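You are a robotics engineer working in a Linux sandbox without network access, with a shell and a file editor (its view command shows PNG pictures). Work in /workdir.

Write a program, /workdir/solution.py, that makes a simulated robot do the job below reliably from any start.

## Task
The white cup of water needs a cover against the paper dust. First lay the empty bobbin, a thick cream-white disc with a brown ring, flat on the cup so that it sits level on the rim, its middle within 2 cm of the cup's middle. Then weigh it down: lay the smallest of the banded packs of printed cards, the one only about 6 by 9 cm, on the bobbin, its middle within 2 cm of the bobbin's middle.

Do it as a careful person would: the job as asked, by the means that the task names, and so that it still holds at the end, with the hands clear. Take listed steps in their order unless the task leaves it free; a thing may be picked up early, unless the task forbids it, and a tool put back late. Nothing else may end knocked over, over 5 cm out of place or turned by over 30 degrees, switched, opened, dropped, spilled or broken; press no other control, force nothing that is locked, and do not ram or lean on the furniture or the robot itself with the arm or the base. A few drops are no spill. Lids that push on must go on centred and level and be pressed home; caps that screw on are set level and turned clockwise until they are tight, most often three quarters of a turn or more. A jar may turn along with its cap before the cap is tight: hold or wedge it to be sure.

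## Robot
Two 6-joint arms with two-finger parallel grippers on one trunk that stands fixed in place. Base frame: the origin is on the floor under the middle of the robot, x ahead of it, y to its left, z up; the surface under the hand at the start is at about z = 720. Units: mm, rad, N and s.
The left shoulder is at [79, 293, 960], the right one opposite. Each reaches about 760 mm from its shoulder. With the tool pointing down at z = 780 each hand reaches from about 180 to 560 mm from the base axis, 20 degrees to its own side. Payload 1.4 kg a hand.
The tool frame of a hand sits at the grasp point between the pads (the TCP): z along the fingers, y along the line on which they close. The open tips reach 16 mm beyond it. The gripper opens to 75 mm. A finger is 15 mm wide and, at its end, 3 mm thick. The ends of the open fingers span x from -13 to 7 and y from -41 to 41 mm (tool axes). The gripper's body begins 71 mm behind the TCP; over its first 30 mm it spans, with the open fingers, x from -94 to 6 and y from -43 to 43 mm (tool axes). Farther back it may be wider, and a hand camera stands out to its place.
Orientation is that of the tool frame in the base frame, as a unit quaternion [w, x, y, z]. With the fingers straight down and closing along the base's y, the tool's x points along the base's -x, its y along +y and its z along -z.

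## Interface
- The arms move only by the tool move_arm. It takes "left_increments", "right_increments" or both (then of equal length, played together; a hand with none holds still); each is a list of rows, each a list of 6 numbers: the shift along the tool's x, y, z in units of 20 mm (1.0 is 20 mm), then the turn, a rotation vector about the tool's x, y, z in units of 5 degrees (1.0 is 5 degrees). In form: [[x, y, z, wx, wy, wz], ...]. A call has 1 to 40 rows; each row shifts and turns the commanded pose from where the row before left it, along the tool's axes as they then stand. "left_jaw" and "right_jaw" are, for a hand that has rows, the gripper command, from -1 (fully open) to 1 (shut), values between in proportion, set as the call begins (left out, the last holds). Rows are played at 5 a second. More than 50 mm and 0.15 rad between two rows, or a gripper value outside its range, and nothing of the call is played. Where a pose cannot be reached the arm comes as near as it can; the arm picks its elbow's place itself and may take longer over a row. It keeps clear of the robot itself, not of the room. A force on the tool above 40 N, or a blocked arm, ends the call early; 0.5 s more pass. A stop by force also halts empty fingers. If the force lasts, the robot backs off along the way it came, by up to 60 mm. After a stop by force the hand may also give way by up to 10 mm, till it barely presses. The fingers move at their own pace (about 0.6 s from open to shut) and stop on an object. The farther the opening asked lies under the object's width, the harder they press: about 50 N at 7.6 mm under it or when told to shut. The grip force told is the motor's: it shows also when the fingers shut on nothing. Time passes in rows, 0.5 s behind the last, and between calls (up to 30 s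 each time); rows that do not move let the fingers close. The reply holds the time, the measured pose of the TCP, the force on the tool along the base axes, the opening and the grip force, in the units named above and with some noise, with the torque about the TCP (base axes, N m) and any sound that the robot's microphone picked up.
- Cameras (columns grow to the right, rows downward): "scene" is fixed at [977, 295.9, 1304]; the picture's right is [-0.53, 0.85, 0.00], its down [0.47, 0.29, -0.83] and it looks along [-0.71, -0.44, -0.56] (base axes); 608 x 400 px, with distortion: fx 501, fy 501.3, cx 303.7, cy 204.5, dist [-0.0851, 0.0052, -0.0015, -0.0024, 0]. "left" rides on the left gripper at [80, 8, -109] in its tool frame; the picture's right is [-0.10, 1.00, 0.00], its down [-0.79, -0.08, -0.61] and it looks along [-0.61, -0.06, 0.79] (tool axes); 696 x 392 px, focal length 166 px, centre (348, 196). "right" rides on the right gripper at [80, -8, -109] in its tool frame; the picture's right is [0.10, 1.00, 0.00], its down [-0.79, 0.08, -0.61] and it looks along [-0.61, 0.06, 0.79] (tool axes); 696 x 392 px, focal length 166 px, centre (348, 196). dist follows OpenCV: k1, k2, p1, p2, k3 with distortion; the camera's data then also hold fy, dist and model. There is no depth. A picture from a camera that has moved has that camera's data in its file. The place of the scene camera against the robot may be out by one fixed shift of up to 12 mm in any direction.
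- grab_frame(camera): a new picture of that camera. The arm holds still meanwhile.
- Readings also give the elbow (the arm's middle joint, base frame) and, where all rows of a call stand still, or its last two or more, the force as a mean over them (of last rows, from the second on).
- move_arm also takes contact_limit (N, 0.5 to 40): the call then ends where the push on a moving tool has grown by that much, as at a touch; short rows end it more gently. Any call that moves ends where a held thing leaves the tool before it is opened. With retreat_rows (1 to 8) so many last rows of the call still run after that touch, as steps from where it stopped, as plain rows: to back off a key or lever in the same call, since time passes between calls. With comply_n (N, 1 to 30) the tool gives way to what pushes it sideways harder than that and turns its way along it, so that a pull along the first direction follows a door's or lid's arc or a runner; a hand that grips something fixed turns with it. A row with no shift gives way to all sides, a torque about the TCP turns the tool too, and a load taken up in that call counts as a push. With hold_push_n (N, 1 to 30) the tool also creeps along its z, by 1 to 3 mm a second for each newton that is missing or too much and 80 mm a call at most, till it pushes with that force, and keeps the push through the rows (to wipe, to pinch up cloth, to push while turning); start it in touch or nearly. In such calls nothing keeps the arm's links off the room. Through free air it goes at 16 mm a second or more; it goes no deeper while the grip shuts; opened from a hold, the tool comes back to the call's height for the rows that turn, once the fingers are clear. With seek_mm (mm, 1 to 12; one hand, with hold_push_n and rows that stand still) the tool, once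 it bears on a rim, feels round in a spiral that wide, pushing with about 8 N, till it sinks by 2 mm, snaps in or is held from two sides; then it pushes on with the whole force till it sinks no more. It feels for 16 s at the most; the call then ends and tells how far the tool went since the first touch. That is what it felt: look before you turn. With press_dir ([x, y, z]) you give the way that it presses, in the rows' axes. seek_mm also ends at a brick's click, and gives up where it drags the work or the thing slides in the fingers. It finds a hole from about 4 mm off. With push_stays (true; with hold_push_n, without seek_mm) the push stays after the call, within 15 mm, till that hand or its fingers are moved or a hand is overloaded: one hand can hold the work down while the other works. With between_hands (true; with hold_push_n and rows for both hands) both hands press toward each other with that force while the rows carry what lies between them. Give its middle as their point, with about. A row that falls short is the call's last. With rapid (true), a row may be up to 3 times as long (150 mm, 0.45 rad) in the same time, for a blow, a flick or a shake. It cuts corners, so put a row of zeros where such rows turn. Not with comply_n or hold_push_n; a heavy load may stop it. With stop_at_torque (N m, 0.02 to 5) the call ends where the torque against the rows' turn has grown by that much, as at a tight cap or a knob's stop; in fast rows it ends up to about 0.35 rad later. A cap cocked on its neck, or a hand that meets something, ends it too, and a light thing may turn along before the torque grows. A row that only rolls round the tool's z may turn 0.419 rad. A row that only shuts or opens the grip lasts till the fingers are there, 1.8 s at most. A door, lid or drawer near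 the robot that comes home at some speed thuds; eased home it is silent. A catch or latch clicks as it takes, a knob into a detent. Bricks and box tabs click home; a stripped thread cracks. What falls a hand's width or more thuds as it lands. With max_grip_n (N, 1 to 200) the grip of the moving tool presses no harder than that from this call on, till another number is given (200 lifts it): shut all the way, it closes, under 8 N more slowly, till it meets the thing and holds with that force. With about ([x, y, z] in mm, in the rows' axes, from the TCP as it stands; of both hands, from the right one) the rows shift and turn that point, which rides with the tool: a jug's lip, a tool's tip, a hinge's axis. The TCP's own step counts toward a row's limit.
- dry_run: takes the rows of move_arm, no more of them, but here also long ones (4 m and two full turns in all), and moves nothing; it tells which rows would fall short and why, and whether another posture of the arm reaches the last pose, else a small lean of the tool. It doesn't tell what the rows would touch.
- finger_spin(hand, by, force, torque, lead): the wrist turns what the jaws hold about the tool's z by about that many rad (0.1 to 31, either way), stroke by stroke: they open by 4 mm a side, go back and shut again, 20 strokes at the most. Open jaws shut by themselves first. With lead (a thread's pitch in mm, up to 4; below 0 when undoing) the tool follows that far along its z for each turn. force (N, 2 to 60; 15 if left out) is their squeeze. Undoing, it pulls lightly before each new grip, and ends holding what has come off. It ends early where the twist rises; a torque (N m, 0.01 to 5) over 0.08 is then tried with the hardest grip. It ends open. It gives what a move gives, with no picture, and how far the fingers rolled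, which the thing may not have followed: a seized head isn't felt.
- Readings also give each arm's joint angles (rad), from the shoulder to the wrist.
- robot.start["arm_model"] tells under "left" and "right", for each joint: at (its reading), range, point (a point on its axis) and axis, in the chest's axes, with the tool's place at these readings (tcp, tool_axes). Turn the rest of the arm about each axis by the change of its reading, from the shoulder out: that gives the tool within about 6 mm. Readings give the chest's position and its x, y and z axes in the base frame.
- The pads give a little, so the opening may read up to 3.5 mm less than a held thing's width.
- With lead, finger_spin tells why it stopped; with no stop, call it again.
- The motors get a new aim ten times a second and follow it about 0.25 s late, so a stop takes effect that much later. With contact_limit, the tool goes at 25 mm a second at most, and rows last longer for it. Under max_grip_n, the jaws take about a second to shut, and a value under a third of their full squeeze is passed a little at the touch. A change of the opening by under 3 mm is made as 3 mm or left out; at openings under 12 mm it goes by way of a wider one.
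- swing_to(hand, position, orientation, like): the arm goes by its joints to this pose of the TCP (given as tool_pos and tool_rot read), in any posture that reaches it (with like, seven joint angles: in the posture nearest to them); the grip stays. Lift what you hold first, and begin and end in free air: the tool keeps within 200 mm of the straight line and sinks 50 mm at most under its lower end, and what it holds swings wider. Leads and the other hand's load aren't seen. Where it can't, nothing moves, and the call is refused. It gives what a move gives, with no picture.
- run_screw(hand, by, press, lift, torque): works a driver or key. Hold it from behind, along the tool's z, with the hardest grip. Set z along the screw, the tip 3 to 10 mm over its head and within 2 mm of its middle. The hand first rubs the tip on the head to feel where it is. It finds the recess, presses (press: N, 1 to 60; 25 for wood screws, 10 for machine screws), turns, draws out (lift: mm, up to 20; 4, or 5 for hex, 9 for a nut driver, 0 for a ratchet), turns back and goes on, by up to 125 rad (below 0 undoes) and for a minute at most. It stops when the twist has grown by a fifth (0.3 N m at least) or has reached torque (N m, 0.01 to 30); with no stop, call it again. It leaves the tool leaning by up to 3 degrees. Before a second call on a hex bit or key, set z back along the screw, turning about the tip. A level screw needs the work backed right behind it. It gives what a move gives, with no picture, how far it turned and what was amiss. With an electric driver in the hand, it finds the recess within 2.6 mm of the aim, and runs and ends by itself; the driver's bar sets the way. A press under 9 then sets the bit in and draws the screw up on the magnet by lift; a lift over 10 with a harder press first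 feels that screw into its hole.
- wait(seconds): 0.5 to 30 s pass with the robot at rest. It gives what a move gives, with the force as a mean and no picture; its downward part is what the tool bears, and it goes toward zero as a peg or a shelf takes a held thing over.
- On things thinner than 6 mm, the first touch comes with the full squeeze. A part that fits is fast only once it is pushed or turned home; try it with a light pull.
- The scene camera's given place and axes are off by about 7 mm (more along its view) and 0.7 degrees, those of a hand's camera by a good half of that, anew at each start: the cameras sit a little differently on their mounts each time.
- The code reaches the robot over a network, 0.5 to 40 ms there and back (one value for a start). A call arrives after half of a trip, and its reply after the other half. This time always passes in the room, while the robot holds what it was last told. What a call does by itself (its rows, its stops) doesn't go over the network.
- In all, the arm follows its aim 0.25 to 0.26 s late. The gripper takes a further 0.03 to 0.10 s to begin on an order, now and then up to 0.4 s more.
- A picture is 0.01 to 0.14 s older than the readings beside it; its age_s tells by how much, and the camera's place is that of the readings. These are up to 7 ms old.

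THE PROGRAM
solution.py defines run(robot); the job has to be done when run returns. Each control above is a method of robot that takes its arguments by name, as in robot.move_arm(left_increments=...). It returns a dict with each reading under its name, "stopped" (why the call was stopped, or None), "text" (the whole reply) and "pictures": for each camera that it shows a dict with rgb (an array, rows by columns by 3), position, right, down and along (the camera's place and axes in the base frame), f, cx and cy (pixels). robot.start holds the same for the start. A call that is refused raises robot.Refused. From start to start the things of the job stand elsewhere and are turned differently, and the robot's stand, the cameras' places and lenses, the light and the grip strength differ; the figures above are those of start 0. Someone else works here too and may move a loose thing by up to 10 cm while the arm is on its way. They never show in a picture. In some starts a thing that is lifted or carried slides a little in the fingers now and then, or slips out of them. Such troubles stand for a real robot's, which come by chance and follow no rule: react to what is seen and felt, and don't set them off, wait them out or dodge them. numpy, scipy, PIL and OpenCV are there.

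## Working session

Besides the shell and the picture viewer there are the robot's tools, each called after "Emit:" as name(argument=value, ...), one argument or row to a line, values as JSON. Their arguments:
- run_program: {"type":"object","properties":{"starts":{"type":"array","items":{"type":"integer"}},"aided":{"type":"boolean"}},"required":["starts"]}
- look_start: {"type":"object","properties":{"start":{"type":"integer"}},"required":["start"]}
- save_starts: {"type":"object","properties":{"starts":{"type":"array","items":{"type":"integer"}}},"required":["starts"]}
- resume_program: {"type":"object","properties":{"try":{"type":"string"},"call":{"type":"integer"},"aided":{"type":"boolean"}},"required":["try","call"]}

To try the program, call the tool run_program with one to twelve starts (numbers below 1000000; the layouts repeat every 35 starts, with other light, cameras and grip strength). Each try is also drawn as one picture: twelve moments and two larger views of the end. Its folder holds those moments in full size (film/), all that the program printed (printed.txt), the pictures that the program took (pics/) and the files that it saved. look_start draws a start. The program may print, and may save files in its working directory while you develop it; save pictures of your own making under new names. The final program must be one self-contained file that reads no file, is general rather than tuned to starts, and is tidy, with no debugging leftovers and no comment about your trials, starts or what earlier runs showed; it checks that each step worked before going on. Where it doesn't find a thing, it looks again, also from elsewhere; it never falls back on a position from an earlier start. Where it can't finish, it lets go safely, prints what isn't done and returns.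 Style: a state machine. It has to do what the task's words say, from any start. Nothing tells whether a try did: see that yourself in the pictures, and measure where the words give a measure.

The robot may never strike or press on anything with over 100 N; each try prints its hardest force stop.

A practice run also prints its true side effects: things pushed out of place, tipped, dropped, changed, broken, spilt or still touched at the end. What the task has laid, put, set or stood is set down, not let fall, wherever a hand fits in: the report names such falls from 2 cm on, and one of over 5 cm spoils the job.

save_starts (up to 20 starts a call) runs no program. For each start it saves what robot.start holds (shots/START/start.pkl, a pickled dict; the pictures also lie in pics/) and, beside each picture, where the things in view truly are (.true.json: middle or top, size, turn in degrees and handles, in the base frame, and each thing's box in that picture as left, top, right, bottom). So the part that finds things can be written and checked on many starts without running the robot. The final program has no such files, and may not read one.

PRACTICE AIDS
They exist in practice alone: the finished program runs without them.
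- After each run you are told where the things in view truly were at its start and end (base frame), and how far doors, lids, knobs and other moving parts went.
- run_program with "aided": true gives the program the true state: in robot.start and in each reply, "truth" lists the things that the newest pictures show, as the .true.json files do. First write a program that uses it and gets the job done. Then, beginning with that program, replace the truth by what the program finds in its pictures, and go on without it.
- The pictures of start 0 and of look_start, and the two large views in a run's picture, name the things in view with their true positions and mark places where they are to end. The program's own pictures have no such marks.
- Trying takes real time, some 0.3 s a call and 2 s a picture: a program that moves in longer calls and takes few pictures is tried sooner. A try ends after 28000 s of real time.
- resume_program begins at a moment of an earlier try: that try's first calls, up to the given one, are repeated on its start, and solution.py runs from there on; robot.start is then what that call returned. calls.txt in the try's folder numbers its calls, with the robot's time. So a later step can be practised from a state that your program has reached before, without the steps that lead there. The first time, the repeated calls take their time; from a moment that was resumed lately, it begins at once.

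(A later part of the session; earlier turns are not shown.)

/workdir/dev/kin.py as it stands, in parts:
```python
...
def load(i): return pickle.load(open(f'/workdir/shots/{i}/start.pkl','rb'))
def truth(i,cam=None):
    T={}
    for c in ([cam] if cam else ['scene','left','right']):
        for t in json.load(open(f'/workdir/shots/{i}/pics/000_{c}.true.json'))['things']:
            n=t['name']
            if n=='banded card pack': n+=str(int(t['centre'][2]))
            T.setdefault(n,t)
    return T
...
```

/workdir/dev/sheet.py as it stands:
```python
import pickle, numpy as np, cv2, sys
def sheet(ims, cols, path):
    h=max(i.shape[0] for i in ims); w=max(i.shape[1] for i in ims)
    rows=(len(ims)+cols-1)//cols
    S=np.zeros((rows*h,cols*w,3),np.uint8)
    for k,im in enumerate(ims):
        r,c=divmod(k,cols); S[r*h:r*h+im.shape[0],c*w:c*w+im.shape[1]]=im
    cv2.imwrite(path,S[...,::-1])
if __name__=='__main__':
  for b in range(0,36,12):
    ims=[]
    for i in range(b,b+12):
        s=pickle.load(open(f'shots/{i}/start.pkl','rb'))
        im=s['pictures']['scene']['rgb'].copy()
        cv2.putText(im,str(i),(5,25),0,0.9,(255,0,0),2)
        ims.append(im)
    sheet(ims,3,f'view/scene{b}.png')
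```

```bash
cd /workdir && cat dev/proto.py dev/foot.py dev/notes.py dev/util.py dev/kin.py dev/mk.py dev/t6.py
```

```text
np.set_printoptions(precision=1,suppress=True,linewidth=200)
ORIGIN = Pose([0,0,0])
GRIP = np.array([-2.0, 0.0, 4.0])
def say(*a): NOTE(' '.join(str(x) for x in a))
def read_pose(reply, side):
    w, x, y, z = reply[side + "_tool_rot"]
    return Pose(reply[side + "_tool_pos"], Rotation.from_quat([x, y, z, w]).as_matrix())
def leaning(az, tilt):
    u = np.array([np.cos(az), np.sin(az), 0.0])
    z = np.sin(tilt) * u - np.cos(tilt) * UP; x = -np.cos(tilt) * u - np.sin(tilt) * UP
    return np.c_[x, np.cross(z, x), z]
def finger_solids(gap):
    out=[]
    for s in (1,-1):
        n=np.array([[0,-s,0],[0,s,0.36],[1,0,0],[-1,0,0.8],[0,0,1],[0,0,-1.]])
        out.append((n,np.array([-gap+0.5,gap+8.5,8,20.5,18,200.])))
    return out
class Arm:
    def __init__(s, robot, side):
        s.robot=robot; s.side=side; s.reply=robot.start; s.command=read_pose(s.reply,side); s.twist=np.eye(3); s.tw_sd=0.05
        s.nominal=s.command.inverse()@View(robot.start['pictures'][side]).pose; s.camera=s.nominal; s.base=np.array([60,300 if side=='left' else -300,0.]); s.shift=np.zeros(3); s.calibrated=False
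    @property
    def tool(s):
        r=read_pose(s.reply,s.side); return Pose(r.p,r.R@s.twist)
    @property
    def opening(s): return s.reply[s.side+'_opening']
    def play(s,goal,step=30,still=0,**kw):
        rv=turn_of(s.command.R.T@goal.R); n=max(1,int(np.ceil(max(np.linalg.norm(goal.p-s.command.p)/step,np.linalg.norm(rv)/0.12))))
        rows=[np.r_[(s.command.R@turn(rv*k/n)).T@(goal.p-s.command.p)/n/20,np.degrees(rv/n)/5].tolist() for k in range(n)]+[[0.]*6]*still
        if 'jaw' in kw: kw[s.side+'_jaw']=kw.pop('jaw')
        s.reply=s.robot.move_arm(**{s.side+'_increments':rows},**kw); s.command=goal
        short=[k for k in s.reply if 'reach' in k]
        if s.reply['stopped'] or short:
            say('STOP',s.reply['stopped'],[s.reply[k] for k in short]); s.command=read_pose(s.reply,s.side)
    def go(s,goal,step=30): s.play(Pose(goal.p,goal.R@s.twist.T),step)
    def settle(s,goal,tol,tries=6,step=10):
        for i in range(tries):
            t=s.tool; e=goal.p-t.p; y=goal.R[:,1]; u=np.cross(y,UP); c=np.array([e@u,e@y,e[2]]); rv=turn_of(goal.R@t.R.T)
            if (np.abs(c)<tol).all() and np.linalg.norm(rv)<0.015: break
            s.play(s.command.moved(e,rv if np.linalg.norm(rv)>0.01 else np.zeros(3)),step)
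        say('settle',i,c,'lag',s.tool.p-s.command.p)
    def view(s):
        pic=s.robot.grab_frame(camera=s.side)['pictures'][s.side]
        v=View(pic,s.tool@s.camera)
        if not s.calibrated:
            F=Fingers(); _,p=slide(v,F,s.tool,8); p,q,_=refine(v,[(F,ORIGIN)],p,s.tool,[4,4,4,.007,.007,.007])
            s.camera=p.inverse()@v.pose; v.pose=s.tool@s.camera; s.calibrated=True; say('fingers',q,s.camera.p-s.nominal.p)
        v.screens=[(x,s.tool) for x in finger_solids(s.opening/2)]
        return v
    def find(s,v,shape,guess,yaws=(0,),level=True):
        c=[]; tilts=(-1.5,0,1.5) if s.tw_sd>0.03 else (0,)
        for sc in (0.88,0.94,1,1.06,1.12):
            for a in tilts:
                for y in yaws:
                    R=turn(v.pose.R[:,0]*a*s.tw_sd)
                    c.append(slide(v,shape,Pose(v.pose.p+R@(guess.p-v.pose.p)*sc,R@turn(UP*y)@guess.R),36))
        c.sort(key=lambda x:-x[0])
        Q,q,C=max([refine(v,[(shape,ORIGIN)],p,guess,[40,40,40,s.tw_sd,s.tw_sd,.1]) for _,p in c[:5]],key=lambda x:x[1])
        e=np.cross(Q.R[:,2],UP)
        if level and q>0.5:
            t=s.tool; s.twist=s.twist@turn(t.R.T@e); Q=Pose(t.p+turn(e)@(Q.p-t.p),turn(e)@Q.R); s.tw_sd=0.012; v.pose=s.tool@s.camera
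        say('find',shape.name,'%.2f'%q,Q.p,'d',Q.p-guess.p,'tilt',np.degrees(e),'twist',np.degrees(turn_of(s.twist)))
        NOTE('fit',shape.name,v.pose.inverse()@Q,q)
        return Q,q
    def held(s,v,shape,rel):
        g=s.tool@rel; _,p=slide(v,shape,g,8)
        Q,q,C=max([refine(v,[(shape,ORIGIN)],x,g,[4,4,4,.08,.08,.08]) for x in (g,p)],key=lambda x:x[1])
        new=s.tool.inverse()@Q
        say('held',shape.name,'%.2f'%q,new.p,'d',new.p-rel.p,'tilt',np.degrees(np.cross(Q.R[:,2],UP)))
        NOTE('fit',shape.name,v.pose.inverse()@Q,q)
        v.screens+= [(x,Q) for x in ([prism(37,-14,14)] if shape.name=='bobbin' else shape.solids)]
        return new
def scene(robot,items):
    o=robot.grab_frame(camera='scene'); v=View(o['pictures']['scene']); out=[]
    for t in o.get('truth',[]):
        if t['name'][:5] in ('empty','wetti','small'): say('   truth',t['name'],t['centre'],t['tilt'],t['yaw'])
    for sh,z,yaws in items:
        r=[refine(v,[(sh,ORIGIN)],p,p,[15,15,15,.015,.015,.2]) for _,p in search(v,sh,z,yaws)]
        Q,q,_=max(r,key=lambda x:x[1]); Q=onto_level(v,Q,z); out.append(Pose(Q.p,turn(UP*turn_of(Q.R)[2]))); say('scene',sh.name,'%.2f'%q,Q.p)
    return out
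def slack(arm,pose):
    w=pose.apply(np.array([-44,0,-167.])); u=unit((w-arm.base)*[1,1,0]); z=pose.R[:,2]; d=unit(u*(u@z)+UP*z[2])
    return 516-np.linalg.norm(w-73.5*d-(arm.base+u*20+UP*960))
def bearing(arm,p): return np.arctan2(*(p-arm.base)[1::-1])
def at(p,R): return Pose(p-R@GRIP,R)
def move_thing(robot,arms,shape,P,tshape,T,up,force):
    best=None
    for arm in arms:
        az=bearing(arm,P.p)
        if shape.name=='pack':
            yaw=turn_of(P.R)[2]; az=az+((yaw-az+np.pi/2)%np.pi-np.pi/2)
        for t in np.radians(np.arange(33,57,1.5)):
            m=min(slack(arm,at(P.p+UP*up,leaning(az,t))),slack(arm,at(T.p+UP*(tshape.half+shape.half+up+50),leaning(bearing(arm,T.p),t))))
            if m>22: break
        cost=t-min(m,22)*0.02-m*1e-4
        if best is None or cost<best[0]: best=(cost,arm,az,t,m)
    _,A,az,t,m=best; say('plan',A.side,np.degrees(az),np.degrees(t),m)
    B=[a for a in arms if a is not A][0]
    B.go(Pose(B.tool.p*[1,1,0]+UP*max(B.tool.p[2],960),B.tool.R)); B.go(Pose([300,1.5*B.base[1],1000],leaning(np.sign(B.base[1])*.5,0)))
    R=leaning(az,t); P=P.moved(A.shift)
    A.go(at(P.p+UP*170,R)); A.go(at(P.p+UP*(up+75),R))
    P0=P; P,q=A.find(A.view(),shape,P,np.radians([-6,-3,0,3,6]) if shape.name=='pack' else (0,)); A.shift+=P.p-P0.p
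    def frame():
        if shape.name=='pack':
            yaw=turn_of(P.R)[2]; a=az+((yaw-az+np.pi/2)%np.pi-np.pi/2)
        else: a=az
        return leaning(a,t),np.array([np.cos(a),np.sin(a),0])
    R,u=frame(); back=28 if shape.name=='bobbin' else 0
    A.settle(at(P.p+UP*(up+35)-u*back,R),[3,2,3]); P,q=A.find(A.view(),shape,P); R,u=frame()
    if back:
        A.settle(at(P.p+UP*(up+35)-u*back,R),[3,1.5,4]); A.settle(at(P.p+UP*(up+2)-u*back,R),[3,.7,2]); P,q=A.find(A.view(),shape,P); R,u=frame()
        A.settle(at(P.p+UP*(up+1)-u*back,R),[4,.5,3])
    A.settle(at(P.p+UP*up,R),[2,1.2,1.5],step=7); P,q=A.find(A.view(),shape,P,level=False)
    rel=A.tool.inverse()@P; say('before grip',A.tool.local(P.p+UP*up)-GRIP)
    A.play(A.command,still=5,jaw=1,max_grip_n=force); say('grip',A.opening,A.reply[A.side+'_finger_force'])
    rel=A.held(A.view(),shape,rel); scene(robot,[])
    A.go(A.tool.moved(UP*30),10); say('grip',A.opening,A.reply[A.side+'_finger_force']); rel=A.held(A.view(),shape,rel); scene(robot,[])
    T=T.moved(A.shift); R=leaning(bearing(A,T.p),t)
    def over(h):
        lev=turn(np.cross((R@rel.R)[:,2],UP))@R
        return Pose(T.p+UP*(tshape.half+shape.half+h)-lev@rel.p,lev)
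    g=over(55); A.go(Pose([*A.tool.p[:2],g.p[2]],A.tool.R),20); A.go(g,20); A.settle(g,[5,5,4])
    A.tw_sd=0.02
    for h in (55,30,10):
        if h<55: A.settle(over(h),[2,1.5,2])
        v=A.view(); rel=A.held(v,shape,rel); Tn,q=A.find(v,tshape,T,level=h==55); scene(robot,[])
        if h>20 and q>.5: T=Tn
    A.settle(over(5),[1.5,1,1.5]); scene(robot,[])
    for k in range(7):
        A.play(A.command.moved(-UP*2),still=2); say('down gap %.1f'%(A.tool.p[2]-over(0).p[2]),'lag',A.tool.p-A.command.p,A.reply[A.side+'_force'])
        if A.command.p[2]<over(0).p[2]-11: break
    scene(robot,[]); A.play(A.command.moved(UP*3))
    A.play(A.command,still=4,jaw=-1); say('open',A.opening,A.tool.p-over(0).p); v=A.view(); A.held(v,shape,rel); scene(robot,[])
    A.play(A.command.moved(-A.tool.R[:,2]*35+UP*10),8); A.play(A.command.moved(-A.tool.R[:,2]*40+UP*30),20)
def run(robot):
    arms=[Arm(robot,'right'),Arm(robot,'left')]; b,c,k=Bobbin(),Cup(),Pack()
    B,C,K=scene(robot,[(b,733,[0]),(c,757.5,[0]),(k,735,np.arange(24)*np.pi/12)])
    move_thing(robot,arms,b,B,c,C,12,15)
    B,K=scene(robot,[(b,808,[0]),(k,735,np.arange(24)*np.pi/12)])
    move_thing(robot,arms,k,K,b,B,8,30)
    scene(robot,[(k,836,np.arange(24)*np.pi/12)])


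_job = run


def run(robot):
    import pickle, traceback
    log = []

    class Spy:
        Refused = robot.Refused
        start = robot.start

        def __getattr__(self, name):
            def call(**kw):
                out = getattr(robot, name)(**kw)
                log.append((name, kw, out))
                return out
            return call

    def note(*a):
        log.append(("note", {}, tuple((x.p, x.R) if isinstance(x, Pose) else x for x in a)))
    globals()["NOTE"] = note
    log.append(("start", {}, robot.start))
    try:
        _job(Spy())
    except Exception:
        traceback.print_exc()
        raise
    finally:
        pickle.dump(log, open("log.pkl", "wb"))
import sys, pickle, types
sys.path.insert(0,'/workdir/dev')
class U(pickle.Unpickler):
    def find_class(s,m,n):
        if n=='Pose':
            from vis import Pose; return Pose
        return super().find_class(m,n)
def loadlog(d): return U(open(d+'/log.pkl','rb')).load()
if __name__=='__main__':
  for d in sys.argv[1:]:
    print('==',d)
    for n,kw,o in loadlog(d):
        if n=='note' and len(o)==1: print(o[0])
import sys, pickle, cv2, json, numpy as np
sys.path.insert(0,'/workdir/dev')
from sheet import sheet
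np.set_printoptions(precision=1,suppress=True,linewidth=200)
COL=[(255,0,0),(0,200,0),(0,0,255),(255,0,255)]
def draw(view,items,r=60,k=4,centre=None):
    c=np.round(view.project(items[0][1].p) if centre is None else centre).astype(int)
    im=cv2.getRectSubPix(view.rgb,(2*r+1,2*r+1),(float(c[0]),float(c[1])))
    im=np.clip(cv2.resize(im,None,fx=k,fy=k,interpolation=cv2.INTER_CUBIC),0,255).astype(np.uint8)
    for shape,pose in items:
        _,px,n,kinds=view.outline(shape,pose)
        for p,kk in zip(px,kinds):
            q=(p-c+r+.5)*k-.5
            cv2.circle(im,(int(q[0]*16),int(q[1]*16)),14,COL[kk%4],-1,cv2.LINE_AA,4)
    return im
import pickle, json, numpy as np
from scipy.spatial.transform import Rotation as Rot
from scipy.optimize import least_squares
def load(i): return pickle.load(open(f'/workdir/shots/{i}/start.pkl','rb'))
def truth(i,cam=None):
    T={}
    for c in ([cam] if cam else ['scene','left','right']):
        for t in json.load(open(f'/workdir/shots/{i}/pics/000_{c}.true.json'))['things']:
            n=t['name']
            if n=='banded card pack': n+=str(int(t['centre'][2]))
            T.setdefault(n,t)
    return T
class Kin:
    def __init__(s,start,side):
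        m=start['arm_model'][side]
        s.at=np.array(m['at']); s.rng=np.array(m['range']); s.pt=np.array(m['point']); s.ax=np.array(m['axis'])
        s.tcp=np.array(m['tcp']); s.R=np.array(m['tool_axes']).T
        s.c=np.array(start['chest position'])
    def fk(s,q):
        p=s.tcp.copy(); R=s.R.copy()
        for j in range(6,-1,-1):
            if j==2: continue
            M=Rot.from_rotvec(s.ax[j]/np.linalg.norm(s.ax[j])*(q[j]-s.at[j])).as_matrix()
            p=M@(p-s.pt[j])+s.pt[j]; R=M@R
        return p+s.c,R
    def ik(s,p,R,q0=None):
        idx=[0,1,3,4,5,6]
        def f(x):
            q=np.zeros(7); q[idx]=x
            pp,RR=s.fk(q)
            return np.r_[pp-p,200*Rot.from_matrix(RR@R.T).as_rotvec()]
        x0=(s.at if q0 is None else q0)[idx]
        r=least_squares(f,np.clip(x0,s.rng[idx,0]+1e-3,s.rng[idx,1]-1e-3),bounds=(s.rng[idx,0],s.rng[idx,1]))
        q=np.zeros(7); q[idx]=r.x
        return q,np.linalg.norm(r.fun)
def toolR(az,tilt):
    u=np.array([np.cos(az),np.sin(az),0]); up=np.array([0,0,1.])
    z=np.sin(tilt)*u-np.cos(tilt)*up; x=-np.cos(tilt)*u-np.sin(tilt)*up
    return np.c_[x,np.cross(z,x),z]
if __name__=='__main__':
  for i in range(35):
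    s=load(i); T=truth(i); out=[]
    for side,by in (('right',-300),('left',300)):
        k=Kin(s,side)
        for n,z in (('empty bobbin',738),('small banded card pack',740),('wetting cup',812),('wetting cup',870)):
            c=np.array(T[n]['centre']); c[2]=z
            az=np.arctan2(c[1]-by,c[0]-60)
            if 'pack' in n: az=np.radians(42 if side=='right' else 42)
            best=None
            for t in range(0,70,3):
                q,e=k.ik(c,toolR(az,np.radians(t)))
                if e<0.5 and q[3]<2.85: best=t;break
            out.append(f'{n[:3]} r={np.hypot(c[0]-60,c[1]-by):.0f} t={best}')
        out.append('|')
    print(i,*out)
import sys, cv2, numpy as np
sys.path.insert(0,'/workdir/dev')
from sheet import sheet
d=sys.argv[1]; cols=int(sys.argv[2]); ims=[]
for n in sys.argv[3:]:
    im=cv2.imread(f'{d}/pics/{n}.png')[...,::-1].copy(); cv2.putText(im,n,(5,20),0,0.6,(255,0,0),2); ims.append(im)
sheet(ims,cols,'/workdir/view/m.png')
from util import *
from vis import *
from kin import load, truth
import time
SH=[('empty bobbin',Bobbin(),733,[0]),('wetting cup',Cup(),757.5,[0]),('small banded card pack',Pack(),735,np.arange(24)*np.pi/12)]
for i in range(40):
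    s=load(i); v=View(s['pictures']['scene']); T=truth(i); out=f'{i:2d} '; t0=time.time()
    for name,sh,z,yaws in SH:
        r=[]
        for sc,p in search(v,sh,z,yaws):
            Q,q,C=refine(v,[(sh,Pose([0,0,0]))],p,p,[15,15,15,.015,.015,.2]); r.append((q,sc,Q,onto_level(v,Q,z)))
        good=[x for x in r if np.linalg.norm(x[3].p-T[name]['centre'])<35]; bad=[x for x in r if np.linalg.norm(x[3].p-T[name]['centre'])>=35]
        g=max(good,key=lambda x:x[0]) if good else None
        out+=(f'{g[1]:.2f}/{g[0]:.2f} {(g[3].p-T[name]["centre"])[:2]} dz{g[2].p[2]-z:3.0f}' if g else 'MISS').ljust(34)+f' bad {max([x[0] for x in bad]+[0]):.2f} | '
    print(out,'%.0f'%np.degrees(turn_of(g[2].R)[2]),'%.1fs'%(time.time()-t0))
```

```bash
cd /workdir && python3 dev/notes.py runs/005_start22; cat runs/005_start22/calls.txt | head -90; cat shots/0/pics/000_scene.true.json | head -c 2500
```

```text
== runs/005_start22
   truth empty bobbin [385.0, -166.0, 733.0] 0 -161.0
   truth wetting cup [532.0, -252.0, 758.0] 0 -97.0
   truth small banded card pack [430.0, -8.0, 735.0] 0 -138.0
scene bobbin 0.88 [ 384.9 -152.5  733. ]
scene cup 0.73 [ 530.6 -237.9  757.5]
scene pack 0.73 [429.6   4.2 735. ]
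plan right 24.413147256084184 33.0 133.52325565728597
fingers 0.9015230788240468 [-4.5  1.4 -2. ]
find bobbin 0.84 [ 383.6 -157.   741.3] d [-1.3 -4.5  8.3] tilt [-2.9  2.2  0. ] twist [ 1.5  3.2 -1. ]
settle 1 [0.5 0.5 1.4] lag [1.9 0.8 4.4]
find bobbin 0.78 [ 383.2 -159.7  741.5] d [-0.4 -2.7  0.3] tilt [-0.3  0.1  0. ] twist [ 1.6  3.4 -1.1]
settle 1 [1.5 0.3 3.2] lag [ 0.7 -0.1  1.2]
settle 2 [ 0.8 -0.   0.2] lag [1.2 0.1 3.4]
find bobbin 0.68 [ 384.4 -159.3  740.9] d [ 1.3  0.5 -0.7] tilt [ 0.1  0.  -0. ] twist [ 1.6  3.4 -1. ]
settle 0 [ 2.1 -0.1 -1.5] lag [1.2 0.1 3.4]
settle 4 [ 0.3 -0.2 -0.1] lag [-3.8 -3.3 -4.7]
find bobbin 0.64 [ 385. -157.  742.] d [0.6 2.2 1.1] tilt [-0.1 -0.2  0. ] twist [ 1.6  3.4 -1. ]
before grip [-2.1  1.5  0.1]
grip 69.1 11.4
held bobbin 0.63 [ 5.3 -0.2 14.1] d [ 2.9 -1.7 -0.1] tilt [ 0.2 -0.7  0. ]
   truth empty bobbin [387.0, -168.0, 733.0] 0 -164.0
   truth wetting cup [532.0, -252.0, 758.0] 0 -97.0
   truth small banded card pack [430.0, -8.0, 735.0] 0 -138.0
   truth small upright carton [580.0, 730.0, 820.0] 0 -110.0
grip 69.1 11.8
held bobbin 0.66 [ 5.4 -0.2 13.8] d [ 0.1 -0.1 -0.3] tilt [ 0.4 -1.5  0. ]
   truth empty bobbin [382.0, -170.0, 758.0] 1 -164.0
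   truth wetting cup [532.0, -252.0, 758.0] 0 -97.0
   truth small banded card pack [430.0, -8.0, 735.0] 0 -138.0
   truth small upright carton [580.0, 730.0, 820.0] 0 -110.0
settle 1 [-0.2 -0.3 -0.4] lag [-1.   1.1  2.2]
held bobbin 0.61 [ 5.2  0.  13.7] d [-0.1  0.3 -0.1] tilt [-1.3  0.6  0. ]
find cup 0.83 [ 529.3 -250.7  770.8] d [-0.  -8.3  5. ] tilt [ 0.2 -0.1  0. ] twist [ 1.4  3.2 -0.9]
   truth empty bobbin [528.0, -244.0, 862.0] 1 179.0
   truth wetting cup [532.0, -252.0, 758.0] 0 -97.0
   truth small banded card pack [430.0, -8.0, 735.0] 0 -138.0
   truth small upright carton [580.0, 730.0, 820.0] 0 -110.0
settle 2 [1.1 0.4 1.5] lag [0.7 0.7 5.4]
held bobbin 0.64 [ 5.5 -0.1 13.4] d [ 0.3 -0.1 -0.3] tilt [ 0.3 -0.5  0. ]
find cup 0.72 [ 529.  -251.7  770.1] d [-0.3 -1.  -0.7] tilt [ 0.1  0.  -0. ] twist [ 1.4  3.2 -0.9]
   truth empty bobbin [527.0, -253.0, 840.0] 1 179.0
   truth wetting cup [532.0, -252.0, 758.0] 0 -97.0
   truth small banded card pack [430.0, -8.0, 735.0] 0 -138.0
   truth small upright carton [580.0, 730.0, 820.0] 0 -110.0
settle 1 [ 0.5  0.7 -1. ] lag [ 0.3 -0.1  6.4]
held bobbin 0.65 [ 5.5 -0.1 13.5] d [ 0.  -0.1  0.1] tilt [ 0.4  0.  -0. ]
find cup 0.65 [ 529.2 -252.   769.9] d [ 0.2 -0.3 -0.2] tilt [ 0.2  0.2 -0. ] twist [ 1.4  3.2 -0.9]
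   truth empty bobbin [527.0, -254.0, 823.0] 1 179.0
   truth wetting cup [532.0, -252.0, 758.0] 0 -97.0
   truth small banded card pack [430.0, -8.0, 735.0] 0 -138.0
   truth small upright carton [580.0, 730.0, 820.0] 0 -110.0
settle 5 [1.6 0.1 2.3] lag [-4.  -0.2 -6.3]
   truth empty bobbin [526.0, -253.0, 814.0] 1 179.0
   truth wetting cup [532.0, -252.0, 758.0] 0 -97.0
   truth small banded card pack [430.0, -8.0, 735.0] 0 -138.0
   truth small upright carton [580.0, 730.0, 820.0] 0 -110.0
down gap 3.2 lag [-4.  -0.1 -4.5] [-0.5, 1.3, -1.1]
down gap 3.1 lag [-3.9 -0.  -2.6] [-2.0, -0.1, -0.5]
down gap 3.1 lag [-3.3  0.7 -0.6] [-3.6, -0.1, 0.4]
down gap 3.7 lag [-1.3  0.9  2. ] [-2.1, -0.2, 0.8]
down gap 3.8 lag [-0.3  1.1  4.1] [-0.2, 0.3, 1.4]
down gap 2.4 lag [0.5 0.6 4.7] [-1.2, 0.4, 1.7]
down gap 1.3 lag [1.4 0.5 5.6] [-0.2, 0.1, 1.8]
   truth empty bobbin [532.0, -253.0, 813.0] 1 179.0
   truth wetting cup [532.0, -252.0, 758.0] 0 -97.0
   truth small banded card pack [430.0, -8.0, 735.0] 0 -138.0
   truth small upright carton [580.0, 730.0, 820.0] 0 -110.0
open 75.1 [3.5 0.7 1.3]
held bobbin 0.66 [ 8.2 -0.2 17.2] d [ 2.7 -0.1  3.7] tilt [-0.4 -0.3  0. ]
   truth empty bobbin [532.0, -253.0, 808.0] 0 179.0
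   truth wetting cup [532.0, -252.0, 758.0] 0 -97.0
   truth small banded card pack [430.0, -8.0, 735.0] 0 -138.0
   truth small upright carton [580.0, 730.0, 820.0] 0 -110.0
   truth empty bobbin [532.0, -253.0, 808.0] 0 179.0
   truth wetting cup [532.0, -252.0, 758.0] 0 -97.0
   truth small banded card pack [430.0, -8.0, 735.0] 0 -138.0
   truth small upright carton [580.0, 730.0, 820.0] 0 -110.0
scene bobbin 0.80 [ 531.5 -238.7  808. ]
scene pack 0.74 [429.6   4.2 735. ]
plan right 41.63327711749381 33.0 123.51523794531414
find pack 0.89 [425.7   4.6 746.5] d [-2.6  4.9  3.2] tilt [-1.   0.7  0. ] twist [ 1.7  4.4 -1.1]
settle 1 [-0.6 -0.2  0.9] lag [3.  1.8 5. ]
find pack 0.23 [456.4 -20.8 713.2] d [ 30.7 -25.4 -33.3] tilt [ 0.  -0.1  0. ] twist [ 1.7  4.4 -1.1]
STOP stopped in row 2 (right hand): the force on the tool passed its limit at 40 N (the readings are from after the stop); the commanded pose is now the measured one []
STOP stopped in row 3 (right hand): the force on the tool passed its limit at 43 N (the readings are from after the stop); the commanded pose is now the measured one []
settle 5 [ -2.4  -8.1 -19.7] lag [0. 0. 0.]
find pack 0.29 [430.7 -12.7 705.7] d [-25.7   8.1  -7.5] tilt [ 0.2 -1.   0. ] twist [ 1.7  4.4 -1.1]
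before grip [29.3 11.  19.9]
grip 0.0 43.6
held pack 0.16 [34.  17.2 29.7] d [ 2.4  6.3 -1. ] tilt [ 0.1  1.8 -0. ]
   truth empty bobbin [532.0, -253.0, 808.0] 0 179.0
   truth wetting cup [532.0, -252.0, 758.0] 0 -97.0
   truth small banded card pack [414.0, -77.0, 735.0] 0 -141.0
   truth small upright carton [580.0, 730.0, 820.0] 0 -110.0
grip 0.0 44.0
held pack 0.35 [35.7  8.6 36.5] d [ 1.7 -8.6  6.8] tilt [ 0.8  2.1 -0. ]
   truth empty bobbin [532.0, -253.0, 808.0] 0 179.0
   truth wetting cup [532.0, -252.0, 758.0] 0 -97.0
   truth small banded card pack [414.0, -77.0, 735.0] 0 -141.0
   truth small upright carton [580.0, 730.0, 820.0] 0 -110.0
settle 1 [-0.5 -0.2 -0.2] lag [-1.5  0.6 -2.3]
held pack 0.04 [35.5  2.4 37.3] d [-0.2 -6.2  0.9] tilt [ 0.3 -1.1  0. ]
find bobbin 0.78 [ 530.5 -254.2  818.7] d [  3.  -15.9  -0.7] tilt [-0.6 -0.5  0. ] twist [ 2.2  4.  -1.5]
   truth empty bobbin [532.0, -253.0, 808.0] 0 179.0
   truth wetting cup [532.0, -252.0, 758.0] 0 -97.0
   truth small banded card pack [414.0, -77.0, 735.0] 0 -141.0
   truth small upright carton [580.0, 730.0, 820.0] 0 -110.0
settle 2 [0.5 0.3 1.2] lag [-0.8 -0.4 -0.1]
held pack 0.06 [32.1  1.5 35.7] d [-3.5 -0.9 -1.6] tilt [ 0.4  0.  -0. ]
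find bobbin 0.71 [ 530.5 -254.1  819.7] d [-0.1  0.1  0.9] tilt [-0.1  0.1  0. ] twist [ 2.2  4.  -1.5]
   truth empty bobbin [532.0, -253.0, 808.0] 0 179.0
   truth wetting cup [532.0, -252.0, 758.0] 0 -97.0
   truth small banded card pack [414.0, -77.0, 735.0] 0 -141.0
   truth small upright carton [580.0, 730.0, 820.0] 0 -110.0
settle 5 [0.4 0.8 3. ] lag [  0.4  -0.9 -11.2]
held pack 0.08 [36.1  2.8 36.7] d [4.  1.3 1. ] tilt [-3.5  0.7  0. ]
find bobbin 0.80 [ 530.9 -253.6  821.1] d [0.4 0.5 1.4] tilt [-0.1  0.   0. ] twist [ 2.2  4.  -1.5]
   truth empty bobbin [532.0, -253.0, 808.0] 0 179.0
   truth wetting cup [532.0, -252.0, 758.0] 0 -97.0
   truth small banded card pack [414.0, -77.0, 735.0] 0 -141.0
   truth small upright carton [580.0, 730.0, 820.0] 0 -110.0
settle 3 [-1.3  0.  -1.2] lag [1.1 0.4 0.3]
   truth empty bobbin [532.0, -253.0, 808.0] 0 179.0
   truth wetting cup [532.0, -252.0, 758.0] 0 -97.0
   truth small banded card pack [414.0, -77.0, 735.0] 0 -141.0
   truth small upright carton [580.0, 730.0, 820.0] 0 -110.0
down gap 6.1 lag [2.5 0.7 2.2] [0.0, 0.2, 2.4]
down gap 3.3 lag [2.6 1.1 1.4] [-0.2, 0.3, 1.5]
down gap 2.9 lag [2.8 1.2 3. ] [-0.8, 0.1, 1.7]
down gap 1.6 lag [3.9 0.7 3.7] [0.8, -0.2, 2.5]
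down gap -0.8 lag [3.  0.4 3.3] [-0.1, 0.8, 1.1]
down gap -3.8 lag [1.6 0.5 2.3] [-0.4, 0.1, 2.1]
down gap -5.8 lag [2.  0.7 2.3] [-0.6, 0.2, 0.9]
   truth empty bobbin [532.0, -253.0, 808.0] 0 179.0
   truth wetting cup [532.0, -252.0, 758.0] 0 -97.0
   truth small banded card pack [414.0, -77.0, 735.0] 0 -141.0
   truth small upright carton [580.0, 730.0, 820.0] 0 -110.0
open 74.8 [ 2.3 -0.2 -5.6]
held pack 0.09 [38.1 -1.6 37.2] d [ 2.  -4.4  0.5] tilt [-0.3  2.3  0. ]
   truth empty bobbin [532.0, -253.0, 808.0] 0 179.0
   truth wetting cup [532.0, -252.0, 758.0] 0 -97.0
   truth small banded card pack [414.0, -77.0, 735.0] 0 -141.0
   truth small upright carton [580.0, 730.0, 820.0] 0 -110.0
   truth empty bobbin [532.0, -253.0, 808.0] 0 179.0
   truth wetting cup [532.0, -252.0, 758.0] 0 -97.0
   truth small banded card pack [414.0, -77.0, 735.0] 0 -141.0
   truth small upright carton [580.0, 730.0, 820.0] 0 -110.0
scene pack 0.38 [ 289.1 -107.5  836. ]
1 0.1 s grab_frame
2 5.3 s move_arm
3 8.9 s move_arm
4 10.6 s move_arm
5 11.7 s move_arm
6 11.7 s grab_frame
7 13.7 s move_arm
8 13.7 s grab_frame
9 14.7 s move_arm
10 15.8 s move_arm
11 16.6 s move_arm
12 16.6 s grab_frame
13 18.4 s move_arm
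14 19.1 s move_arm
15 19.9 s move_arm
16 20.6 s move_arm
17 20.6 s grab_frame
18 23.0 s move_arm
19 23.0 s grab_frame
20 23.3 s grab_frame
21 24.5 s move_arm
22 24.5 s grab_frame
23 24.7 s grab_frame
24 26.3 s move_arm
25 28.6 s move_arm
26 29.4 s move_arm
27 29.4 s grab_frame
28 29.7 s grab_frame
29 30.9 s move_arm
30 31.6 s move_arm
31 31.6 s grab_frame
32 31.9 s grab_frame
33 32.9 s move_arm
34 32.9 s grab_frame
35 33.2 s grab_frame
36 34.0 s move_arm
37 34.7 s move_arm
38 35.5 s move_arm
39 36.2 s move_arm
40 36.9 s move_arm
41 37.6 s move_arm
42 37.6 s grab_frame
43 38.8 s move_arm
44 39.9 s move_arm
45 41.0 s move_arm
46 42.1 s move_arm
47 43.3 s move_arm
48 44.4 s move_arm
49 45.5 s move_arm
50 45.5 s grab_frame
51 46.3 s move_arm
52 47.8 s move_arm
53 47.8 s grab_frame
54 48.1 s grab_frame
55 49.8 s move_arm
56 51.2 s move_arm
57 51.2 s grab_frame
58 56.0 s move_arm
59 56.7 s move_arm
60 59.1 s move_arm
61 60.2 s move_arm
62 60.2 s grab_frame
63 61.9 s move_arm
64 61.9 s grab_frame
65 65.0 s move_arm
66 66.3 s move_arm
67 67.2 s move_arm
68 68.5 s move_arm
69 69.9 s move_arm
70 70.8 s move_arm
71 70.8 s grab_frame
72 75.3 s move_arm
73 75.3 s grab_frame
74 75.4 s grab_frame
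75 76.7 s move_arm
76 76.8 s grab_frame
77 76.9 s grab_frame
78 79.2 s move_arm
79 82.4 s move_arm
80 83.1 s move_arm
81 83.1 s grab_frame
82 83.3 s grab_frame
83 84.5 s move_arm
84 85.2 s move_arm
85 85.2 s grab_frame
86 85.4 s grab_frame
87 86.6 s move_arm
88 87.3 s move_arm
89 88.0 s move_arm
90 88.7 s move_arm
{"time_s": 0.0, "things": [{"name": "empty bobbin", "centre": [433.0, -117.0, 733.0], "size": [72.0, 72.0, 26.0], "yaw": 75.0, "tilt": 0, "foot_top_z": [720.0, 746.0], "box": [240, 240, 281, 277]}, {"name": "wetting cup", "centre": [641.0, -90.0, 758.0], "size": [74.0, 72.0, 75.0], "yaw": 116.0, "tilt": 0, "foot_top_z": [720.0, 795.0], "box": [159, 295, 217, 368]}, {"name": "small banded card pack", "centre": [508.0, 122.0, 735.0], "size": [90.0, 60.0, 30.0], "yaw": -138.0, "tilt": 0, "foot_top_z": [720.0, 750.0], "box": [337, 308, 396, 374]}, {"name": "banded card pack", "centre": [501.0, 294.0, 825.0], "size": [150.0, 110.0, 30.0], "yaw": -142.0, "tilt": 0, "foot_top_z": [810.0, 840.0], "box": [433, 286, 577, 409]}, {"name": "banded card pack", "centre": [500.0, 294.0, 795.0], "size": [150.0, 110.0, 30.0], "yaw": -141.0, "tilt": 0, "foot_top_z": [780.0, 810.0], "box": [430, 309, 568, 415]}, {"name": "banded card pack", "centre": [499.0, 298.0, 765.0], "size": [150.0, 110.0, 30.0], "yaw": -140.0, "tilt": 0, "foot_top_z": [750.0, 780.0], "box": [430, 329, 565, 415]}, {"name": "banded card pack", "centre": [498.0, 293.0, 735.0], "size": [150.0, 110.0, 30.0], "yaw": -139.0, "tilt": 0, "foot_top_z": [720.0, 750.0], "box": [422, 340, 465, 415]}]}
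```

View /workdir/start0/pics/000_scene.png

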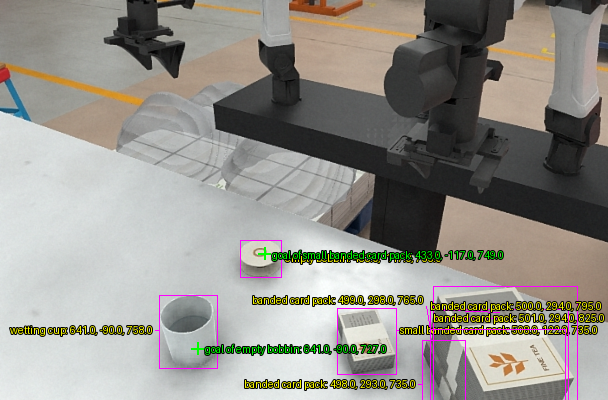

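```bash
cd /workdir && cat > dev/lay.py <<'EOF'
from util import *
from kin import load, truth
for i in range(35):
    s=load(i); T=truth(i); pic=s['pictures']['scene']
    b,c,k=[np.array(T[n]['centre'][:2]) for n in ('empty bobbin','wetting cup','small banded card pack')]
    st=[t for n,t in T.items() if n.startswith('banded card pack')]
    sc=np.array(st[0]['centre'][:2]) if st else None
    others=[(n[:14],t['centre'][:2]) for n,t in T.items() if not n.startswith('banded card pack') and n not in ('empty bobbin','wetting cup','small banded card pack')]
    print(i,'B',b,'C',c,'K',k,'S',sc,'BC %.0f BK %.0f CK %.0f'%(np.linalg.norm(b-c),np.linalg.norm(b-k),np.linalg.norm(k-c)),'cam',np.round(pic['position']),'L',np.round(s['left_tool_pos']),'R',np.round(s['right_tool_pos']))
EOF
python3 dev/lay.py; python3 -c "
import pickle
s=pickle.load(open('shots/0/start.pkl','rb')); print(s.keys()); print(s['arm_model']); print({k:v for k,v in s['pictures']['left'].items() if k!='rgb'})"
```

```text
0 B [ 433. -117.] C [641. -90.] K [508. 122.] S [501. 294.] BC 210 BK 250 CK 250 cam [ 977.  296. 1304.] L [361. 164. 954.] R [ 255. -473.  963.]
1 B [ 412. -187.] C [ 607. -159.] K [428.  20.] S [442. 168.] BC 197 BK 208 CK 253 cam [ 826.  344. 1301.] L [270.  32. 993.] R [ 317. -235.  957.]
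2 B [415. -43.] C [621. -57.] K [511. 194.] S [451. 351.] BC 206 BK 256 CK 274 cam [ 893. -363. 1281.] L [342. 198. 942.] R [322. -94. 969.]
3 B [ 294. -184.] C [ 666. -229.] K [488. -39.] S [451. 119.] BC 375 BK 242 CK 260 cam [  12. -638. 1393.] L [328.  56. 922.] R [ 315. -237. 1026.]
4 B [ 409. -101.] C [ 589. -206.] K [441.  13.] S [501. 169.] BC 208 BK 118 CK 264 cam [ 949.    9. 1375.] L [263.  70. 975.] R [ 325. -224.  978.]
5 B [471. -72.] C [715. -75.] K [589. 108.] S [501. 280.] BC 244 BK 215 CK 222 cam [ 942.  281. 1431.] L [353. 179. 920.] R [ 307. -130.  984.]
6 B [ 392. -147.] C [ 572. -185.] K [530.  55.] S [416. 218.] BC 184 BK 245 CK 244 cam [ 854. -119. 1462.] L [330.  64. 921.] R [ 307. -249.  947.]
7 B [390.  24.] C [560.  54.] K [481. 184.] S [451. 352.] BC 173 BK 184 CK 152 cam [ 938.  -94. 1262.] L [315. 241. 994.] R [268. -55. 990.]
8 B [436. -76.] C [ 652. -215.] K [586.  59.] S [546. 218.] BC 257 BK 202 CK 282 cam [ 849.  167. 1498.] L [322.  83. 920.] R [ 317. -234.  995.]
9 B [ 433. -231.] C [ 626. -167.] K [564. -17.] S [551. 157.] BC 203 BK 251 CK 162 cam [ 711. -530. 1395.] L [322.  77. 941.] R [ 322. -300.  984.]
10 B [ 306. -110.] C [419. -80.] K [367.  54.] S [367. 218.] BC 117 BK 175 CK 144 cam [ 670.   25. 1435.] L [266.  52. 983.] R [ 299. -148.  989.]
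11 B [ 391. -207.] C [ 513. -199.] K [505. -63.] S [451. 105.] BC 122 BK 184 CK 136 cam [ 899.   -0. 1279.] L [270.  35. 962.] R [ 374. -352.  925.]
12 B [ 357. -261.] C [ 633. -274.] K [501. -22.] S [501. 142.] BC 276 BK 279 CK 284 cam [ 948. -313. 1420.] L [271.  24. 948.] R [ 278. -282.  967.]
13 B [448. -85.] C [695. -79.] K [541. 161.] S [551. 321.] BC 247 BK 263 CK 285 cam [1128.   30. 1272.] L [298. 153. 986.] R [ 300. -142. 1000.]
14 B [ 346. -117.] C [ 581. -116.] K [415.  78.] S [451. 235.] BC 235 BK 207 CK 255 cam [ 935.   98. 1364.] L [370. 142. 921.] R [ 297. -149.  981.]
15 B [ 483. -149.] C [ 733. -125.] K [568.  55.] S [614. 218.] BC 251 BK 221 CK 244 cam [ 779.  374. 1436.] L [322.  76. 920.] R [ 368. -206.  945.]
16 B [ 361. -286.] C [ 590. -328.] K [546. -75.] S [501.  90.] BC 233 BK 281 CK 257 cam [1283. -151. 1555.] L [273. -21. 921.] R [ 271. -360.  944.]
17 B [408.   5.] C [610. 146.] K [479. 276.] S [501. 444.] BC 246 BK 280 CK 185 cam [ 938. -244. 1492.] L [380. 328. 943.] R [ 299. -402.  962.]
18 B [ 454. -152.] C [ 614. -272.] K [599. -18.] S [551. 147.] BC 200 BK 197 CK 254 cam [ 988. -424. 1302.] L [263.  68. 983.] R [ 321. -295.  967.]
19 B [ 388. -128.] C [ 615. -103.] K [457. 115.] S [451. 281.] BC 228 BK 253 CK 269 cam [1028. -146. 1239.] L [261.  74. 972.] R [ 336. -206.  919.]
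20 B [ 459. -129.] C [610. -95.] K [547. 130.] S [551. 292.] BC 155 BK 274 CK 234 cam [ 864.  258. 1412.] L [309. 130. 984.] R [ 358. -164.  947.]
21 B [ 526. -242.] C [ 627. -124.] K [568.   1.] S [614. 168.] BC 155 BK 247 CK 138 cam [ 825.   98. 1458.] L [321.  89. 949.] R [ 324. -223. 1002.]
22 B [ 385. -166.] C [ 532. -252.] K [430.  -8.] S [501. 161.] BC 170 BK 164 CK 264 cam [ 893.  151. 1312.] L [272.  19. 921.] R [ 290. -268. 1004.]
23 B [ 464. -151.] C [ 667. -145.] K [548.   9.] S [593. 168.] BC 203 BK 181 CK 195 cam [ 966.   76. 1405.] L [324.  75. 942.] R [ 290. -165.  984.]
24 B [ 413. -191.] C [ 567. -190.] K [508.  76.] S [501. 240.] BC 154 BK 283 CK 272 cam [ 886. -317. 1378.] L [322.  97. 971.] R [ 352. -246.  962.]
25 B [ 362. -249.] C [438. -98.] K [396.  20.] S [410. 168.] BC 169 BK 271 CK 125 cam [ 908.  -32. 1228.] L [324.  75. 921.] R [ 317. -234.  965.]
26 B [ 456. -317.] C [ 606. -366.] K [ 475. -123.] S [551.  36.] BC 158 BK 195 CK 276 cam [1045. -324. 1312.] L [271. -38. 922.] R [ 266. -290.  953.]
27 B [440. 130.] C [610. 160.] K [547. 300.] S [501. 458.] BC 173 BK 201 CK 154 cam [1246.  439. 1476.] L [312. 243. 948.] R [272. -33. 955.]
28 B [ 296. -110.] C [ 415. -103.] K [364.  62.] S [357. 218.] BC 119 BK 185 CK 173 cam [ 737.  -83. 1387.] L [324.  74. 921.] R [ 344. -192.  960.]
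29 B [ 479. -228.] C [ 610. -241.] K [542. -13.] S [551. 160.] BC 132 BK 224 CK 238 cam [ 974. -456. 1247.] L [326.  68. 921.] R [ 300. -256.  977.]
30 B [ 509. -138.] C [ 678. -147.] K [649.  98.] S [604. 268.] BC 169 BK 274 CK 247 cam [1064.  210. 1306.] L [ 252.  107. 1013.] R [ 386. -173.  920.]
31 B [347. -45.] C [560.  86.] K [448. 213.] S [451. 384.] BC 250 BK 277 CK 169 cam [1244.    2. 1529.] L [288. 169. 998.] R [324. -77. 956.]
32 B [ 405. -183.] C [ 517. -144.] K [502.  99.] S [450. 268.] BC 119 BK 298 CK 243 cam [ 816.  174. 1388.] L [ 261.   76. 1011.] R [ 332. -214.  973.]
33 B [ 337. -125.] C [ 517. -130.] K [413. 135.] S [451. 296.] BC 180 BK 271 CK 285 cam [1222.  319. 1449.] L [326.  77. 920.] R [ 281. -176. 1010.]
34 B [362. -88.] C [621. -65.] K [514. -27.] S [501. 133.] BC 260 BK 164 CK 114 cam [1273. -138. 1500.] L [311. 120. 954.] R [ 356. -170.  943.]
dict_keys(['stopped', 'text', 't', 'left_tool_pos', 'left_tool_rot', 'left_force', 'left_torque', 'left_opening', 'left_finger_force', 'left_joint angles', 'left_elbow', 'right_tool_pos', 'right_tool_rot', 'right_force', 'right_torque', 'right_opening', 'right_finger_force', 'right_joint angles', 'right_elbow', 'chest position', 'chest axes', 'pictures', 'arm_model'])
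{'left': {'at': [0.37874, 0.36792, 0.0, 1.48632, 1.2699, 1.57603, 0.37525], 'range': [[-2.58309, 3.01942], [-1.53589, 2.05949], [0.0, 0.0], [0.03491, 3.05433], [-1.53589, 1.53589], [0.03491, 3.10669], [-2.05949, 2.05949]], 'point': [[60.0, 300.0, -40.9], [78.6, 292.6, 0.0], [78.6, 292.6, 0.0], [166.8, 257.5, 246.3], [401.0, 164.3, 235.4], [438.8, 149.2, 162.1], [402.8, 163.8, 126.1]], 'axis': [[0.0, 0.0, -1.0], [0.3697, 0.9291, 0.0], [0.0, 0.0, 0.0], [0.3697, 0.9291, 0.0], [0.3697, 0.9291, 0.0], [0.929, -0.3697, 0.0173], [-0.018, 0.0016, 0.9998]], 'slides': [False, False, False, False, False, False, False], 'tcp': [361.1, 163.7, -5.7], 'tool_axes': [[-0.9998, 0.0034, -0.018], [0.0034, 1.0, -0.0015], [0.018, -0.0016, -0.9998]]}, 'right': {'at': [-0.62169, 0.0843, 0.0, 1.80694, 1.24512, 1.58005, -0.61977], 'range': [[-2.58309, 3.01942], [-1.53589, 2.05949], [0.0, 0.0], [0.03491, 3.05433], [-1.53589, 1.53589], [0.03491, 3.10669], [-2.05949, 2.05949]], 'point': [[60.0, -300.0, -40.9], [76.3, -311.6, 0.0], [76.3, -311.6, 0.0], [94.4, -324.6, 263.1], [298.7, -471.0, 242.8], [331.1, -494.3, 169.0], [299.0, -471.6, 133.5]], 'axis': [[0.0, 0.0, 1.0], [0.5824, 0.8129, 0.0], [0.0, 0.0, 0.0], [0.5824, 0.8129, 0.0], [0.5824, 0.8129, 0.0], [-0.8129, 0.5824, -0.0051], [-0.0013, -0.0105, -0.9999]], 'slides': [False, False, False, False, False, False, False], 'tcp': [254.8, -472.9, 2.6], 'tool_axes': [[-1.0, 0.0019, 0.0013], [0.0019, 0.9999, -0.0105], [-0.0013, -0.0105, -0.9999]]}}
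{'position': array([ 278.8,  171.9, 1062.4]), 'right': array([0.1012, 0.9949, 0.0012]), 'down': array([ 0.7747, -0.0796,  0.6273]), 'along': array([ 0.6241, -0.0627, -0.7788]), 'f': 166.1, 'cx': 348.0, 'cy': 196.0, 'age_s': 0.02}
```

```bash
cd /workdir && ls runs/005_start22/pics | head -80; ls runs/005_start22 runs/005_start22/film; ls view
```

```text
000_left.json
000_left.png
000_right.json
000_right.png
000_scene.json
000_scene.png
001_scene.json
001_scene.png
008_right.json
008_right.png
010_right.json
010_right.png
015_right.json
015_right.png
020_right.json
020_right.png
023_right.json
023_right.png
024_scene.json
024_scene.png
026_right.json
026_right.png
027_scene.json
027_scene.png
031_right.json
031_right.png
032_scene.json
032_scene.png
035_right.json
035_right.png
036_scene.json
036_scene.png
038_right.json
038_right.png
039_scene.json
039_scene.png
046_scene.json
046_scene.png
055_scene.json
055_scene.png
058_right.json
058_right.png
059_scene.json
059_scene.png
062_scene.json
062_scene.png
068_right.json
068_right.png
071_right.json
071_right.png
079_right.json
079_right.png
082_right.json
082_right.png
083_scene.json
083_scene.png
085_right.json
085_right.png
086_scene.json
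086_scene.png
091_right.json
091_right.png
092_scene.json
092_scene.png
095_right.json
095_right.png
096_scene.json
096_scene.png
103_right.json
103_right.png
104_scene.json
104_scene.png
108_scene.json
108_scene.png
117_scene.json
117_scene.png
120_right.json
120_right.png
121_scene.json
121_scene.png
runs/005_start22:
calls.txt
film
film.png
log.pkl
pics
printed.txt
solution.py

runs/005_start22/film:
00_0s.png
01_11s.png
02_23s.png
03_30s.png
04_38s.png
05_48s.png
06_62s.png
07_75s.png
08_83s.png
09_90s.png
10_101s.png
11_107s.png
m.png
scene0.png
scene12.png
scene24.png
tex.png
z.png
```

```bash
cd /workdir && python3 dev/mk.py runs/005_start22 2 008_right 015_right 020_right 023_right 031_right 038_right 068_right 071_right
```

```text
(no output)
```

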